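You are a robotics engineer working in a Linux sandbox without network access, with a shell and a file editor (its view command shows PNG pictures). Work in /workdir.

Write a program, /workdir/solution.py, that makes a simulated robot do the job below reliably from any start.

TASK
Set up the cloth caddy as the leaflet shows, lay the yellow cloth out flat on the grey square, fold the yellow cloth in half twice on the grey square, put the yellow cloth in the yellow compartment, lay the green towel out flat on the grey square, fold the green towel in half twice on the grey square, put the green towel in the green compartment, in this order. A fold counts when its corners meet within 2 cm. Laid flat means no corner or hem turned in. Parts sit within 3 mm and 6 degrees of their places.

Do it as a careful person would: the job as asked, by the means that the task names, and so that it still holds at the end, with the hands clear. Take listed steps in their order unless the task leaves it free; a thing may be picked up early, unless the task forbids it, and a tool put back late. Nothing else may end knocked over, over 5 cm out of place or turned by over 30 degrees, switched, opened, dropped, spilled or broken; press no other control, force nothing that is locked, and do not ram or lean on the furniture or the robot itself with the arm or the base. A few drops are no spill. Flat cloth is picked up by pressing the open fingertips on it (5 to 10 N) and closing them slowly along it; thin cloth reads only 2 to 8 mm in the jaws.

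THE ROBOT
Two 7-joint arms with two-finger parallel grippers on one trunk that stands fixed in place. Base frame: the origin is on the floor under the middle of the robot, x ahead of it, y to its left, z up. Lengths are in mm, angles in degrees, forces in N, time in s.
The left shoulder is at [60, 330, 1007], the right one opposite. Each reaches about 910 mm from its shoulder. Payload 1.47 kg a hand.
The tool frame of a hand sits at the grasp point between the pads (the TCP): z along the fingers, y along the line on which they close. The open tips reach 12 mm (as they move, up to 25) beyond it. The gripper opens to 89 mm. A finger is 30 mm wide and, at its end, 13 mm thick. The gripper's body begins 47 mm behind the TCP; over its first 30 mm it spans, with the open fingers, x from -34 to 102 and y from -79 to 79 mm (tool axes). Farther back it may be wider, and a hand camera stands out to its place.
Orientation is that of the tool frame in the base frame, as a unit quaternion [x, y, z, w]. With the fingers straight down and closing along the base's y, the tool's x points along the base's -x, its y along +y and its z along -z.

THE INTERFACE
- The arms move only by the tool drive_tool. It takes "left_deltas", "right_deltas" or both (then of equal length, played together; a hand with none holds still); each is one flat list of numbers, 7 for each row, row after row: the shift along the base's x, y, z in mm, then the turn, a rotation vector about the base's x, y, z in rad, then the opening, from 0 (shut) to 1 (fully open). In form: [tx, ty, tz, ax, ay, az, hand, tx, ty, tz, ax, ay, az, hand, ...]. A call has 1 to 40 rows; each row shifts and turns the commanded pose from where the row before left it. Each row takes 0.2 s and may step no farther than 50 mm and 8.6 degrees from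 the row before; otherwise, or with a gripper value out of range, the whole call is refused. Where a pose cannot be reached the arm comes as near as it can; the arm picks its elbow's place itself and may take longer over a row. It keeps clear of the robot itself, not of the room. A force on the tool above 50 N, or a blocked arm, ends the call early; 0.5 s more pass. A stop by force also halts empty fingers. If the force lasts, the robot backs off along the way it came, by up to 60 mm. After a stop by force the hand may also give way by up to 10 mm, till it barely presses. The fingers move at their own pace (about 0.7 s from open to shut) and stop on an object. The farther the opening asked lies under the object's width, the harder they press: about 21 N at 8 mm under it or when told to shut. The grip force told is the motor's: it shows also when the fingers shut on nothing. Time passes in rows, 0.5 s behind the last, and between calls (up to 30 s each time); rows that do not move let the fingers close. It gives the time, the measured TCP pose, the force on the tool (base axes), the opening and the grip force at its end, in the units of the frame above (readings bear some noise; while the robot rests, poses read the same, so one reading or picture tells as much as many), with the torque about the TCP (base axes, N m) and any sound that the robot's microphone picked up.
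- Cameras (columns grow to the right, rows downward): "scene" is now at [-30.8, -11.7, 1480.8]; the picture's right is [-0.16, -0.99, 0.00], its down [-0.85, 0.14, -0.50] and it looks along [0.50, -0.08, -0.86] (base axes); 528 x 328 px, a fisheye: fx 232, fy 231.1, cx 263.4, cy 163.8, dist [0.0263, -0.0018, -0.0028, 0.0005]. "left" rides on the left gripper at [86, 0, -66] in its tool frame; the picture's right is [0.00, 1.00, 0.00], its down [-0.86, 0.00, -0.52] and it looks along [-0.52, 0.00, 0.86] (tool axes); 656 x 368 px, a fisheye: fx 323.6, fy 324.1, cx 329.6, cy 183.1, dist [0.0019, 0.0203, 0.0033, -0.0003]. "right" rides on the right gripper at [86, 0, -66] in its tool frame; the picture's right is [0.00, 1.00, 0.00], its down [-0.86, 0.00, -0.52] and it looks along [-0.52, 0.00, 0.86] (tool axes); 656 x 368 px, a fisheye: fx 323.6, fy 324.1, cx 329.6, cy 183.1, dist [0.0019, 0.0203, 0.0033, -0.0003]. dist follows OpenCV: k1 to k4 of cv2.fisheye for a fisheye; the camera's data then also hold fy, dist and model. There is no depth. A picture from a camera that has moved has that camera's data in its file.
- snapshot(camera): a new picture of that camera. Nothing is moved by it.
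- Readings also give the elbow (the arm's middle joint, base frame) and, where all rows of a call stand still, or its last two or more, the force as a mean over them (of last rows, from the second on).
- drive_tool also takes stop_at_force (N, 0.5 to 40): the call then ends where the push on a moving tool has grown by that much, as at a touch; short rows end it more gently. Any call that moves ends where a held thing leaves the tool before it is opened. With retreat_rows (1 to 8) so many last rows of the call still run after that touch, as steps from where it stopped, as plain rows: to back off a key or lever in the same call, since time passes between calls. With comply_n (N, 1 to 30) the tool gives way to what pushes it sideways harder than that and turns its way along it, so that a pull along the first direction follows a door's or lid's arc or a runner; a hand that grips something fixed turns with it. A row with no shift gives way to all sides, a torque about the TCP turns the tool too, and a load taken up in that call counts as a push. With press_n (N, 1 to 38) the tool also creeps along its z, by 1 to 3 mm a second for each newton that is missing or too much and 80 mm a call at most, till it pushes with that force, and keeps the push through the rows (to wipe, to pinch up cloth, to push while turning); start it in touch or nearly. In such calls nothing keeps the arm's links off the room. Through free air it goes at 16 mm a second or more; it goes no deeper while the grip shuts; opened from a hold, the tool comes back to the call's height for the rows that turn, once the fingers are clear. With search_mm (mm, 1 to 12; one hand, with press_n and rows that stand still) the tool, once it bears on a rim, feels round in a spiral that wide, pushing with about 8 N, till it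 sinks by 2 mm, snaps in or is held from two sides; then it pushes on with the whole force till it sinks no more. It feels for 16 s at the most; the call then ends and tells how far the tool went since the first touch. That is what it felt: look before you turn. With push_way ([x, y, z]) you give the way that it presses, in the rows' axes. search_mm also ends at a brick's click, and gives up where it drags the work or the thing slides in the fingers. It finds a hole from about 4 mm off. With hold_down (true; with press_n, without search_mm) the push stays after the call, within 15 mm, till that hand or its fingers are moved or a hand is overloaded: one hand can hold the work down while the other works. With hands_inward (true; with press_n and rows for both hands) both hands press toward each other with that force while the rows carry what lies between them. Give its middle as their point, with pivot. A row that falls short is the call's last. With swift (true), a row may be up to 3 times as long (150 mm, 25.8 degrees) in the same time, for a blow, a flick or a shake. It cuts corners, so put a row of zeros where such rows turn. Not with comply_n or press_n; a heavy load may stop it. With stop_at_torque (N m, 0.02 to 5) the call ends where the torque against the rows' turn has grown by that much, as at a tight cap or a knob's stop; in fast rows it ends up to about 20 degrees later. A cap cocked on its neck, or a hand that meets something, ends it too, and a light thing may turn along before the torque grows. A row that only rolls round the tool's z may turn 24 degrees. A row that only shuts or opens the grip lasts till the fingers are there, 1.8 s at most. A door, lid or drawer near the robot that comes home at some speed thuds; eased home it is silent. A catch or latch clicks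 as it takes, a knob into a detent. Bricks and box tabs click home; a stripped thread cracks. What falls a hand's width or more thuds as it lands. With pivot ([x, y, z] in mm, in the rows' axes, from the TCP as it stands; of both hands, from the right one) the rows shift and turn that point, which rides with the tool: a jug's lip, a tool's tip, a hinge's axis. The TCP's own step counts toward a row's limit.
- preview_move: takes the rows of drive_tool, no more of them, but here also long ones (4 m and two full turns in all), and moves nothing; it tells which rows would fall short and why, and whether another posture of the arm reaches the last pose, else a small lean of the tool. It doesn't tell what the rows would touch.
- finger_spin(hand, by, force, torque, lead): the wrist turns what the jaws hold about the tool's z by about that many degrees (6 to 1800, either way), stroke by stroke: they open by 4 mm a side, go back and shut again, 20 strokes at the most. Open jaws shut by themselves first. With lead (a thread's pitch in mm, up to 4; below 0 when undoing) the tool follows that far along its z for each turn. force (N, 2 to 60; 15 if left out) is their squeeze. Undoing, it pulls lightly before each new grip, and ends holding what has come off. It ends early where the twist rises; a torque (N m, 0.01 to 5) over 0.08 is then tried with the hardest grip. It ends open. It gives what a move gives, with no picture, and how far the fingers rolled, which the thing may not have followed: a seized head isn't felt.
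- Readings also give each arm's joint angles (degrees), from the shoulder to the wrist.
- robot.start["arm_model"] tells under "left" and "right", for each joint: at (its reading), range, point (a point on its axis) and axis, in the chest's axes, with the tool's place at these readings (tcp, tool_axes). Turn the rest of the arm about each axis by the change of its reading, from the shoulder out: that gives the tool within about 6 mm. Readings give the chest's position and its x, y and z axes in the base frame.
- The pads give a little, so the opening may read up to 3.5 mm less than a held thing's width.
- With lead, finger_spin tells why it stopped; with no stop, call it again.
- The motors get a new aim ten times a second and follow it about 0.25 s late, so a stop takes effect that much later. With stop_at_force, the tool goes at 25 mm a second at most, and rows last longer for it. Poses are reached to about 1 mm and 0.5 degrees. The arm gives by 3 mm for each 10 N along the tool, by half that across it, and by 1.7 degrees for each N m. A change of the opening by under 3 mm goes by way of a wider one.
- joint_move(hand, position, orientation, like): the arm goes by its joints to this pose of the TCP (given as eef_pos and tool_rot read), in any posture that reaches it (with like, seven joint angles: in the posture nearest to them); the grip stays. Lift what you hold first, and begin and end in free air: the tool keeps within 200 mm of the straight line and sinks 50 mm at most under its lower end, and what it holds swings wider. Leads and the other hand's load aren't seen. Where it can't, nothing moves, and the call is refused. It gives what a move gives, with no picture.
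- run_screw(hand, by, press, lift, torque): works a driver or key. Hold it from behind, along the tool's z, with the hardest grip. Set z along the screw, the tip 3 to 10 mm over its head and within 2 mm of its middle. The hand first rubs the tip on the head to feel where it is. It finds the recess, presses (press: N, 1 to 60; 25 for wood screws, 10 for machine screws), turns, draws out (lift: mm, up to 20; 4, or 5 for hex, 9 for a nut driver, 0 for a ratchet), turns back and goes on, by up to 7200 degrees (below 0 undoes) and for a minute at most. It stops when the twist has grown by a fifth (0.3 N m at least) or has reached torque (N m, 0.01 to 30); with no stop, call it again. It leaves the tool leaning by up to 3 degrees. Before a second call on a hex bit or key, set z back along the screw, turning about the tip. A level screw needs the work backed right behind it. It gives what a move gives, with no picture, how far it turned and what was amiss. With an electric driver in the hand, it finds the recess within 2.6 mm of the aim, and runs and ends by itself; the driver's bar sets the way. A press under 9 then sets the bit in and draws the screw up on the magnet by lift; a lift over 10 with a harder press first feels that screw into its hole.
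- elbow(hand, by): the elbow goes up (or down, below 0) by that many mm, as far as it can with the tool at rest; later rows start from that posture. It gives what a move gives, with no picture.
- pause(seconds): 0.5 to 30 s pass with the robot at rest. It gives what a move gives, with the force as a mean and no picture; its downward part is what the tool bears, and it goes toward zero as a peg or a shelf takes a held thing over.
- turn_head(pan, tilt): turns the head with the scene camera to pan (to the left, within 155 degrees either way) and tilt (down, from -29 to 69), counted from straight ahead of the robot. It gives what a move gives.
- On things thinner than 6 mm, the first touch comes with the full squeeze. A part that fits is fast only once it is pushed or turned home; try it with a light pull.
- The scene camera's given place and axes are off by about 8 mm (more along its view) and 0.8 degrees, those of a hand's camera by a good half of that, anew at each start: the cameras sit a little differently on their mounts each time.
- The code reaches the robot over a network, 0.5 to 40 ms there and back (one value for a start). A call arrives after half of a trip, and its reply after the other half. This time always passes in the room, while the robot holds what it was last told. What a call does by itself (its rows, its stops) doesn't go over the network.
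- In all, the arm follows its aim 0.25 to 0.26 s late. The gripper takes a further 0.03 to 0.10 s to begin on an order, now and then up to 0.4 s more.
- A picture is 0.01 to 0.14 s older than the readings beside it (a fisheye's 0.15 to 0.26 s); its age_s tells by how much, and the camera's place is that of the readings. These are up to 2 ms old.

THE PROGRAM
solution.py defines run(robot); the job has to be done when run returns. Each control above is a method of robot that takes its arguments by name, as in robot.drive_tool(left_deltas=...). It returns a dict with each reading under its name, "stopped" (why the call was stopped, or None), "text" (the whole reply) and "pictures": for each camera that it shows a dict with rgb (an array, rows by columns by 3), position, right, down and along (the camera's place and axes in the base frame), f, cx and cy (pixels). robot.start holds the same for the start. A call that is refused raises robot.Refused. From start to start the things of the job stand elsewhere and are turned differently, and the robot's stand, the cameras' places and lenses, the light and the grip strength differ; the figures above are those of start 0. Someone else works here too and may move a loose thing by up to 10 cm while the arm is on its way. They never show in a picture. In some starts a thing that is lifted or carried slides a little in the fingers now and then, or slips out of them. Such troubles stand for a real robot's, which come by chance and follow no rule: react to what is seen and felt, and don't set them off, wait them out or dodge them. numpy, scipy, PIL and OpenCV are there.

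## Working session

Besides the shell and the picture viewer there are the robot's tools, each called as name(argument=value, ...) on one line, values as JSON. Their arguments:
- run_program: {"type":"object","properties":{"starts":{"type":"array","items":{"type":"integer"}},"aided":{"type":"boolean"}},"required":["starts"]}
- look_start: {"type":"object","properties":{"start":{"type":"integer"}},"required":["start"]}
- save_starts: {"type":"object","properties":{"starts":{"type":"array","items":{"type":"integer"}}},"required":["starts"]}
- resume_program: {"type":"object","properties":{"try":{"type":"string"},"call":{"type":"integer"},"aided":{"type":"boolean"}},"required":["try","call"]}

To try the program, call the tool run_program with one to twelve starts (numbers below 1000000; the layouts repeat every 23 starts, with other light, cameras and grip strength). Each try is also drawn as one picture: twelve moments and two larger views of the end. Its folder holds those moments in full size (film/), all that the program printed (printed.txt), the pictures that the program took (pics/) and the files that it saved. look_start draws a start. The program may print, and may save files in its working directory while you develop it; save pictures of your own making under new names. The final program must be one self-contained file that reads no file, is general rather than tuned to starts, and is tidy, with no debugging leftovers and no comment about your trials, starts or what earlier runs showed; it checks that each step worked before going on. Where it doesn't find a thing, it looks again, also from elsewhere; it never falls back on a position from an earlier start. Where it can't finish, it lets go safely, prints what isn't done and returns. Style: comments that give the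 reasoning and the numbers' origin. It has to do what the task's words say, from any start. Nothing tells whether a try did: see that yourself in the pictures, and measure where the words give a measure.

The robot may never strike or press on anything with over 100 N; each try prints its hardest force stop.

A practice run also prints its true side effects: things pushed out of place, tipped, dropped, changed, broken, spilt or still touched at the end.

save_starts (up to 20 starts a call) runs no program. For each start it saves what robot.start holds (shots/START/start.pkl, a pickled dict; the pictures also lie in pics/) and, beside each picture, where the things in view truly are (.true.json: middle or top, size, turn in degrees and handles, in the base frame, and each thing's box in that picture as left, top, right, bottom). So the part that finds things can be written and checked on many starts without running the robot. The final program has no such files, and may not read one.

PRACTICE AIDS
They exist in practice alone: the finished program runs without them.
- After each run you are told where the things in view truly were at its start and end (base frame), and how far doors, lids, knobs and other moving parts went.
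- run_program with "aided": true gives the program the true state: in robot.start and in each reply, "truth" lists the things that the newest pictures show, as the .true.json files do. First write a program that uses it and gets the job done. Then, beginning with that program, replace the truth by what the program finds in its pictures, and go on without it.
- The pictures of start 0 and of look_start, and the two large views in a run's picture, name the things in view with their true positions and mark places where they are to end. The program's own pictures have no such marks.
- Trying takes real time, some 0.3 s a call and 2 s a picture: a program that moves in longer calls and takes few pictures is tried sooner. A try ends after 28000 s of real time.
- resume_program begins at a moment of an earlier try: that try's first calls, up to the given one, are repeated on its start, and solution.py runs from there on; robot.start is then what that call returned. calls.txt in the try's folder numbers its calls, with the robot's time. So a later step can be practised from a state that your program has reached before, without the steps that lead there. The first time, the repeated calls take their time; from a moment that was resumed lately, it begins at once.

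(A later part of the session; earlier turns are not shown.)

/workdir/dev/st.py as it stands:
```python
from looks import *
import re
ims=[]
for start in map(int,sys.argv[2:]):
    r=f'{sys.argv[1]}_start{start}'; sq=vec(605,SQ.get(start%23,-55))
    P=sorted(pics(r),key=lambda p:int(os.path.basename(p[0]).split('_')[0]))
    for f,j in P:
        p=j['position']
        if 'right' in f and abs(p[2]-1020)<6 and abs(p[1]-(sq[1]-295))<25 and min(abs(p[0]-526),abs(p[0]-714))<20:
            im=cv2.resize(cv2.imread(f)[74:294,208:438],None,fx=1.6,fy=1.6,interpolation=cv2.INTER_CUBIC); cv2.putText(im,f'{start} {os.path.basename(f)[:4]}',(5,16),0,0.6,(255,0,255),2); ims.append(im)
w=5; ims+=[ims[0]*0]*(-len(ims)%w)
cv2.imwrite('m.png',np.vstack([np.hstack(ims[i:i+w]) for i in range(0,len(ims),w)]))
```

run_program(starts=[170,171,172,173,174,175,178])

```text
start 170: the program ran to its end; ended at 652 s after 350 calls; force stops 0; side effects: none; picture: runs/040_start170/film.png
truly, at the start (base frame, mm): divider middle [689.0, -580.0, 770.0], turned -16.0 degrees; yellow marker peg middle [627.0, -502.0, 761.0], turned 3.0 degrees; green marker peg middle [596.0, -656.0, 761.0], turned 7.0 degrees; yellow cloth middle [510.0, 189.0, 757.0]; grey square top [605.0, -55.0, 740.0], turned -90.0 degrees; yellow compartment top [526.0, -350.0, 744.0], turned -90.0 degrees; green towel middle [804.0, 281.0, 759.0]; green compartment top [714.0, -350.0, 744.0], turned -90.0 degrees; marker holder middle [525.0, -530.0, 749.0], turned -90.0 degrees
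truly, at the end (base frame, mm): divider middle [620.0, -352.0, 769.0], turned 90.0 degrees; yellow marker peg middle [550.0, -458.0, 777.0], turned 110.0 degrees; green marker peg middle [690.0, -459.0, 777.0], turned 128.0 degrees; yellow cloth middle [525.0, -350.0, 750.0]; grey square top [605.0, -55.0, 740.0], turned -90.0 degrees; yellow compartment top [526.0, -351.0, 744.0], turned -90.0 degrees; green towel middle [718.0, -349.0, 756.0]; green compartment top [714.0, -351.0, 744.0], turned -90.0 degrees; marker holder middle [525.0, -530.0, 749.0], turned -90.0 degrees; cloth caddy middle [620.0, -364.0, 762.0], turned -90.0 degrees; slotted rest middle [689.0, -578.0, 748.0], turned -16.0 degrees
The caddy is set up, and both cloths lie folded in their compartments.

start 171: the program ran to its end; ended at 543 s after 307 calls; force stops 0; side effects: none; picture: runs/040_start171/film.png
truly, at the start (base frame, mm): divider middle [727.0, -517.0, 770.0], turned 10.0 degrees; yellow marker peg middle [438.0, -609.0, 761.0], turned 63.0 degrees; green marker peg middle [572.0, -627.0, 761.0], turned 49.0 degrees; yellow cloth middle [558.0, 264.0, 755.0]; grey square top [605.0, -55.0, 740.0], turned -90.0 degrees; yellow compartment top [526.0, -350.0, 744.0], turned -90.0 degrees; green towel middle [789.0, 248.0, 757.0]; green compartment top [714.0, -350.0, 744.0], turned -90.0 degrees; marker holder middle [525.0, -530.0, 749.0], turned -90.0 degrees
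truly, at the end (base frame, mm): divider middle [620.0, -351.0, 769.0], turned 90.0 degrees; yellow marker peg middle [550.0, -457.0, 777.0], turned -170.0 degrees; green marker peg middle [690.0, -457.0, 777.0], turned 169.0 degrees; yellow cloth middle [525.0, -344.0, 750.0]; grey square top [605.0, -55.0, 740.0], turned -90.0 degrees; yellow compartment top [526.0, -350.0, 744.0], turned -90.0 degrees; green towel middle [712.0, -351.0, 761.0]; green compartment top [714.0, -350.0, 744.0], turned -90.0 degrees; marker holder middle [525.0, -530.0, 749.0], turned -90.0 degrees; cloth caddy middle [620.0, -363.0, 762.0], turned -90.0 degrees; slotted rest middle [727.0, -517.0, 748.0], turned 10.0 degrees
The caddy is set up, and both cloths lie folded in their compartments.

start 172: the program ran to its end; ended at 1346 s after 761 calls; force stops 1, the hardest at 50 N; side effects: none; picture: runs/040_start172/film.png
truly, at the start (base frame, mm): divider middle [693.0, -579.0, 770.0], turned 14.0 degrees; yellow marker peg middle [484.0, -670.0, 761.0], turned -122.0 degrees; green marker peg middle [580.0, -684.0, 761.0], turned -147.0 degrees; yellow cloth middle [537.0, 225.0, 757.0]; grey square top [605.0, -105.0, 740.0], turned -90.0 degrees; yellow compartment top [526.0, -400.0, 744.0], turned -90.0 degrees; green towel middle [754.0, 216.0, 758.0]; green compartment top [714.0, -400.0, 744.0], turned -90.0 degrees; cloth caddy middle [620.0, -413.0, 762.0], turned -90.0 degrees; marker holder middle [525.0, -580.0, 749.0], turned -90.0 degrees; slotted rest middle [693.0, -579.0, 748.0], turned 14.0 degrees
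truly, at the end (base frame, mm): divider middle [620.0, -401.0, 769.0], turned 90.0 degrees; yellow marker peg middle [550.0, -508.0, 777.0], turned 6.0 degrees; green marker peg middle [690.0, -508.0, 777.0], turned -22.0 degrees; yellow cloth middle [524.0, -394.0, 751.0]; grey square top [605.0, -105.0, 740.0], turned -90.0 degrees; yellow compartment top [526.0, -400.0, 744.0], turned -90.0 degrees; green towel middle [524.0, -129.0, 752.0]; green compartment top [714.0, -400.0, 744.0], turned -90.0 degrees; cloth caddy middle [620.0, -413.0, 762.0], turned -90.0 degrees; marker holder middle [525.0, -580.0, 749.0], turned -90.0 degrees; slotted rest middle [693.0, -580.0, 748.0], turned 14.0 degrees
Stopped: the green cloth has taken too long. Not done: the green towel.

start 173: the program ran to its end; ended at 1320 s after 711 calls; force stops 0; side effects: none; picture: runs/040_start173/film.png
truly, at the start (base frame, mm): divider middle [689.0, -578.0, 770.0], turned 22.0 degrees; yellow marker peg middle [672.0, -680.0, 761.0], turned -18.0 degrees; green marker peg middle [442.0, -687.0, 761.0], turned -9.0 degrees; yellow cloth middle [517.0, 226.0, 758.0]; grey square top [605.0, -105.0, 740.0], turned -90.0 degrees; yellow compartment top [526.0, -400.0, 744.0], turned -90.0 degrees; green towel middle [783.0, 243.0, 757.0]; green compartment top [714.0, -400.0, 744.0], turned -90.0 degrees; marker holder middle [525.0, -580.0, 749.0], turned -90.0 degrees
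truly, at the end (base frame, mm): divider middle [621.0, -403.0, 769.0], turned 90.0 degrees; yellow marker peg middle [551.0, -509.0, 777.0], turned 102.0 degrees; green marker peg middle [691.0, -509.0, 777.0], turned 124.0 degrees; yellow cloth middle [522.0, -101.0, 743.0]; grey square top [605.0, -105.0, 740.0], turned -90.0 degrees; yellow compartment top [527.0, -403.0, 744.0], turned -90.0 degrees; green towel middle [783.0, 243.0, 757.0]; green compartment top [715.0, -402.0, 744.0], turned -90.0 degrees; cloth caddy middle [621.0, -415.0, 762.0], turned -90.0 degrees; marker holder middle [525.0, -580.0, 749.0], turned -90.0 degrees; slotted rest middle [689.0, -578.0, 748.0], turned 22.0 degrees
Stopped: the yellow cloth has taken too long. Not done: the yellow cloth, the green towel.

start 174: the program ran to its end; ended at 1127 s after 622 calls; force stops 0; side effects: none; picture: runs/040_start174/film.png
truly, at the start (base frame, mm): divider middle [713.0, -573.0, 770.0], turned -13.0 degrees; yellow marker peg middle [518.0, -596.0, 761.0], turned -78.0 degrees; green marker peg middle [495.0, -646.0, 761.0], turned -156.0 degrees; yellow cloth middle [514.0, 198.0, 756.0]; grey square top [605.0, -55.0, 740.0], turned -90.0 degrees; yellow compartment top [526.0, -350.0, 744.0], turned -90.0 degrees; green towel middle [725.0, 200.0, 759.0]; green compartment top [714.0, -350.0, 744.0], turned -90.0 degrees; marker holder middle [525.0, -530.0, 749.0], turned -90.0 degrees
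truly, at the end (base frame, mm): divider middle [620.0, -351.0, 769.0], turned 90.0 degrees; yellow marker peg middle [550.0, -456.0, 777.0], turned 172.0 degrees; green marker peg middle [690.0, -457.0, 777.0], turned -31.0 degrees; yellow cloth middle [526.0, -346.0, 750.0]; grey square top [605.0, -55.0, 740.0], turned -90.0 degrees; yellow compartment top [526.0, -350.0, 744.0], turned -90.0 degrees; green towel middle [713.0, -352.0, 756.0]; green compartment top [714.0, -350.0, 744.0], turned -90.0 degrees; marker holder middle [525.0, -530.0, 749.0], turned -90.0 degrees; cloth caddy middle [620.0, -363.0, 762.0], turned -90.0 degrees; slotted rest middle [713.0, -572.0, 748.0], turned -12.0 degrees
The caddy is set up, and both cloths lie folded in their compartments.

start 175: the program ran to its end; ended at 1042 s after 604 calls; force stops 0; side effects: none; picture: runs/040_start175/film.png
truly, at the start (base frame, mm): divider middle [706.0, -513.0, 770.0], turned 1.0 degrees; yellow marker peg middle [438.0, -621.0, 761.0], turned 113.0 degrees; green marker peg middle [658.0, -603.0, 761.0], turned 148.0 degrees; yellow cloth middle [521.0, 224.0, 755.0]; grey square top [605.0, -55.0, 740.0], turned -90.0 degrees; yellow compartment top [526.0, -350.0, 744.0], turned -90.0 degrees; green towel middle [791.0, 263.0, 761.0]; green compartment top [714.0, -350.0, 744.0], turned -90.0 degrees; marker holder middle [525.0, -530.0, 749.0], turned -90.0 degrees
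truly, at the end (base frame, mm): divider middle [621.0, -353.0, 769.0], turned 90.0 degrees; yellow marker peg middle [550.0, -459.0, 777.0], turned -120.0 degrees; green marker peg middle [691.0, -459.0, 777.0], turned -98.0 degrees; yellow cloth middle [525.0, -344.0, 751.0]; grey square top [605.0, -55.0, 740.0], turned -90.0 degrees; yellow compartment top [526.0, -352.0, 744.0], turned -90.0 degrees; green towel middle [717.0, -351.0, 756.0]; green compartment top [714.0, -352.0, 744.0], turned -90.0 degrees; marker holder middle [525.0, -530.0, 749.0], turned -90.0 degrees; cloth caddy middle [620.0, -365.0, 762.0], turned -90.0 degrees; slotted rest middle [706.0, -513.0, 748.0], turned 0.0 degrees
The caddy is set up, and both cloths lie folded in their compartments.

start 178: the program ran to its end; ended at 547 s after 294 calls; force stops 0; side effects: none; picture: runs/040_start178/film.png
truly, at the start (base frame, mm): divider middle [775.0, -439.0, 770.0], turned -23.0 degrees; yellow marker peg middle [654.0, -471.0, 761.0], turned -24.0 degrees; green marker peg middle [445.0, -446.0, 761.0], turned -18.0 degrees; yellow cloth middle [562.0, 306.0, 754.0]; grey square top [605.0, 45.0, 740.0], turned -90.0 degrees; yellow compartment top [526.0, -250.0, 744.0], turned -90.0 degrees; green towel middle [796.0, 359.0, 758.0]; green compartment top [714.0, -250.0, 744.0], turned -90.0 degrees; cloth caddy middle [620.0, -263.0, 762.0], turned -90.0 degrees; marker holder middle [525.0, -430.0, 749.0], turned -90.0 degrees
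truly, at the end (base frame, mm): divider middle [620.0, -250.0, 769.0], turned 90.0 degrees; yellow marker peg middle [549.0, -357.0, 777.0], turned 79.0 degrees; green marker peg middle [689.0, -357.0, 777.0], turned 89.0 degrees; yellow cloth middle [526.0, -244.0, 750.0]; grey square top [605.0, 45.0, 740.0], turned -90.0 degrees; yellow compartment top [525.0, -250.0, 744.0], turned -90.0 degrees; green towel middle [713.0, -251.0, 757.0]; green compartment top [713.0, -250.0, 744.0], turned -90.0 degrees; marker holder middle [525.0, -430.0, 749.0], turned -90.0 degrees; cloth caddy middle [619.0, -263.0, 762.0], turned -90.0 degrees; slotted rest middle [775.0, -439.0, 748.0], turned -23.0 degrees
The caddy is set up, and both cloths lie folded in their compartments.
```

```bash
cd /workdir/dev; timeout 40 python3 st.py 040 170 171 172 174 175 178
```

```text
(no output)
```

View /workdir/dev/m.png

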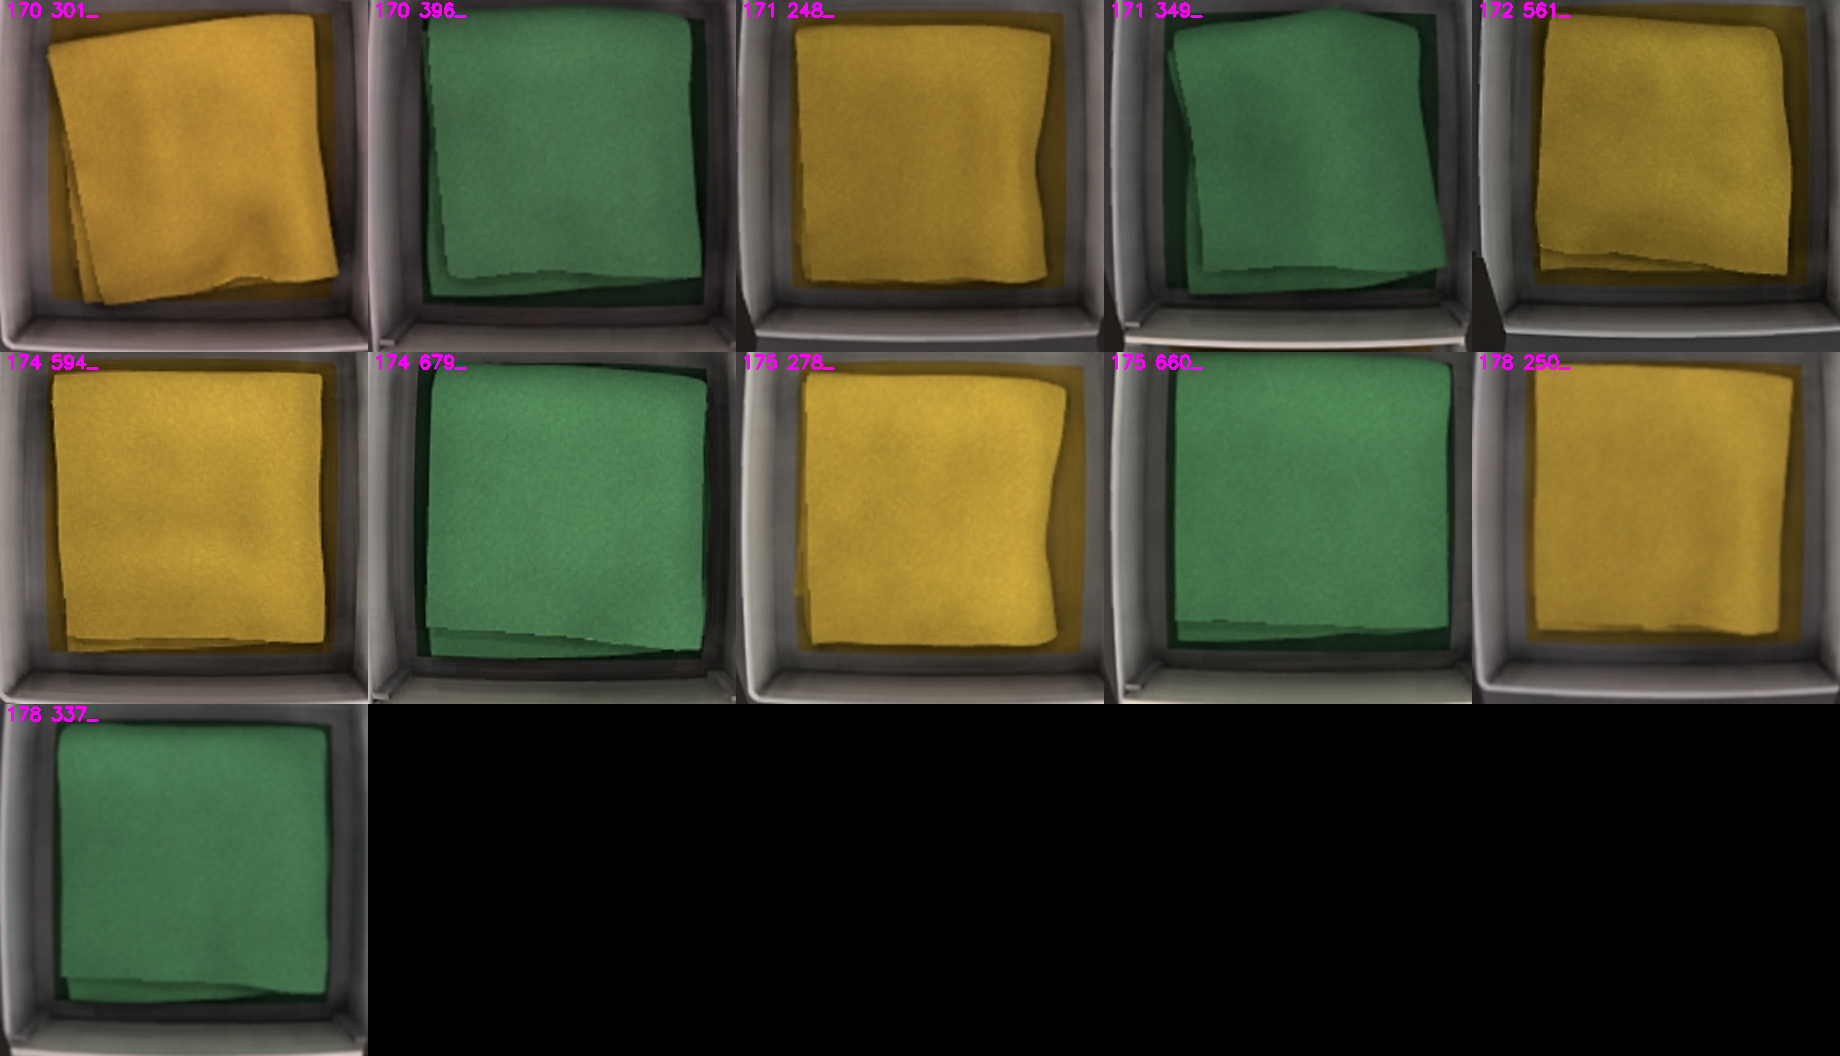

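```bash
cd /workdir; sed -i 's/^PATIENCE = 1300 .*/PATIENCE = 4000                             # s; about seven times what the whole job needs if nothing goes wrong/' solution.py; diff solution.py dev/solution_v39run.py; python3 -c "import solution; print(solution.PATIENCE)"; grep -c "^def run" solution.py
```

```text
1082c1082
< PATIENCE = 4000                             # s; about seven times what the whole job needs if nothing goes wrong
---
> PATIENCE = 1300                             # s; about twice what the whole job needs if nothing goes wrong
4000
1
```

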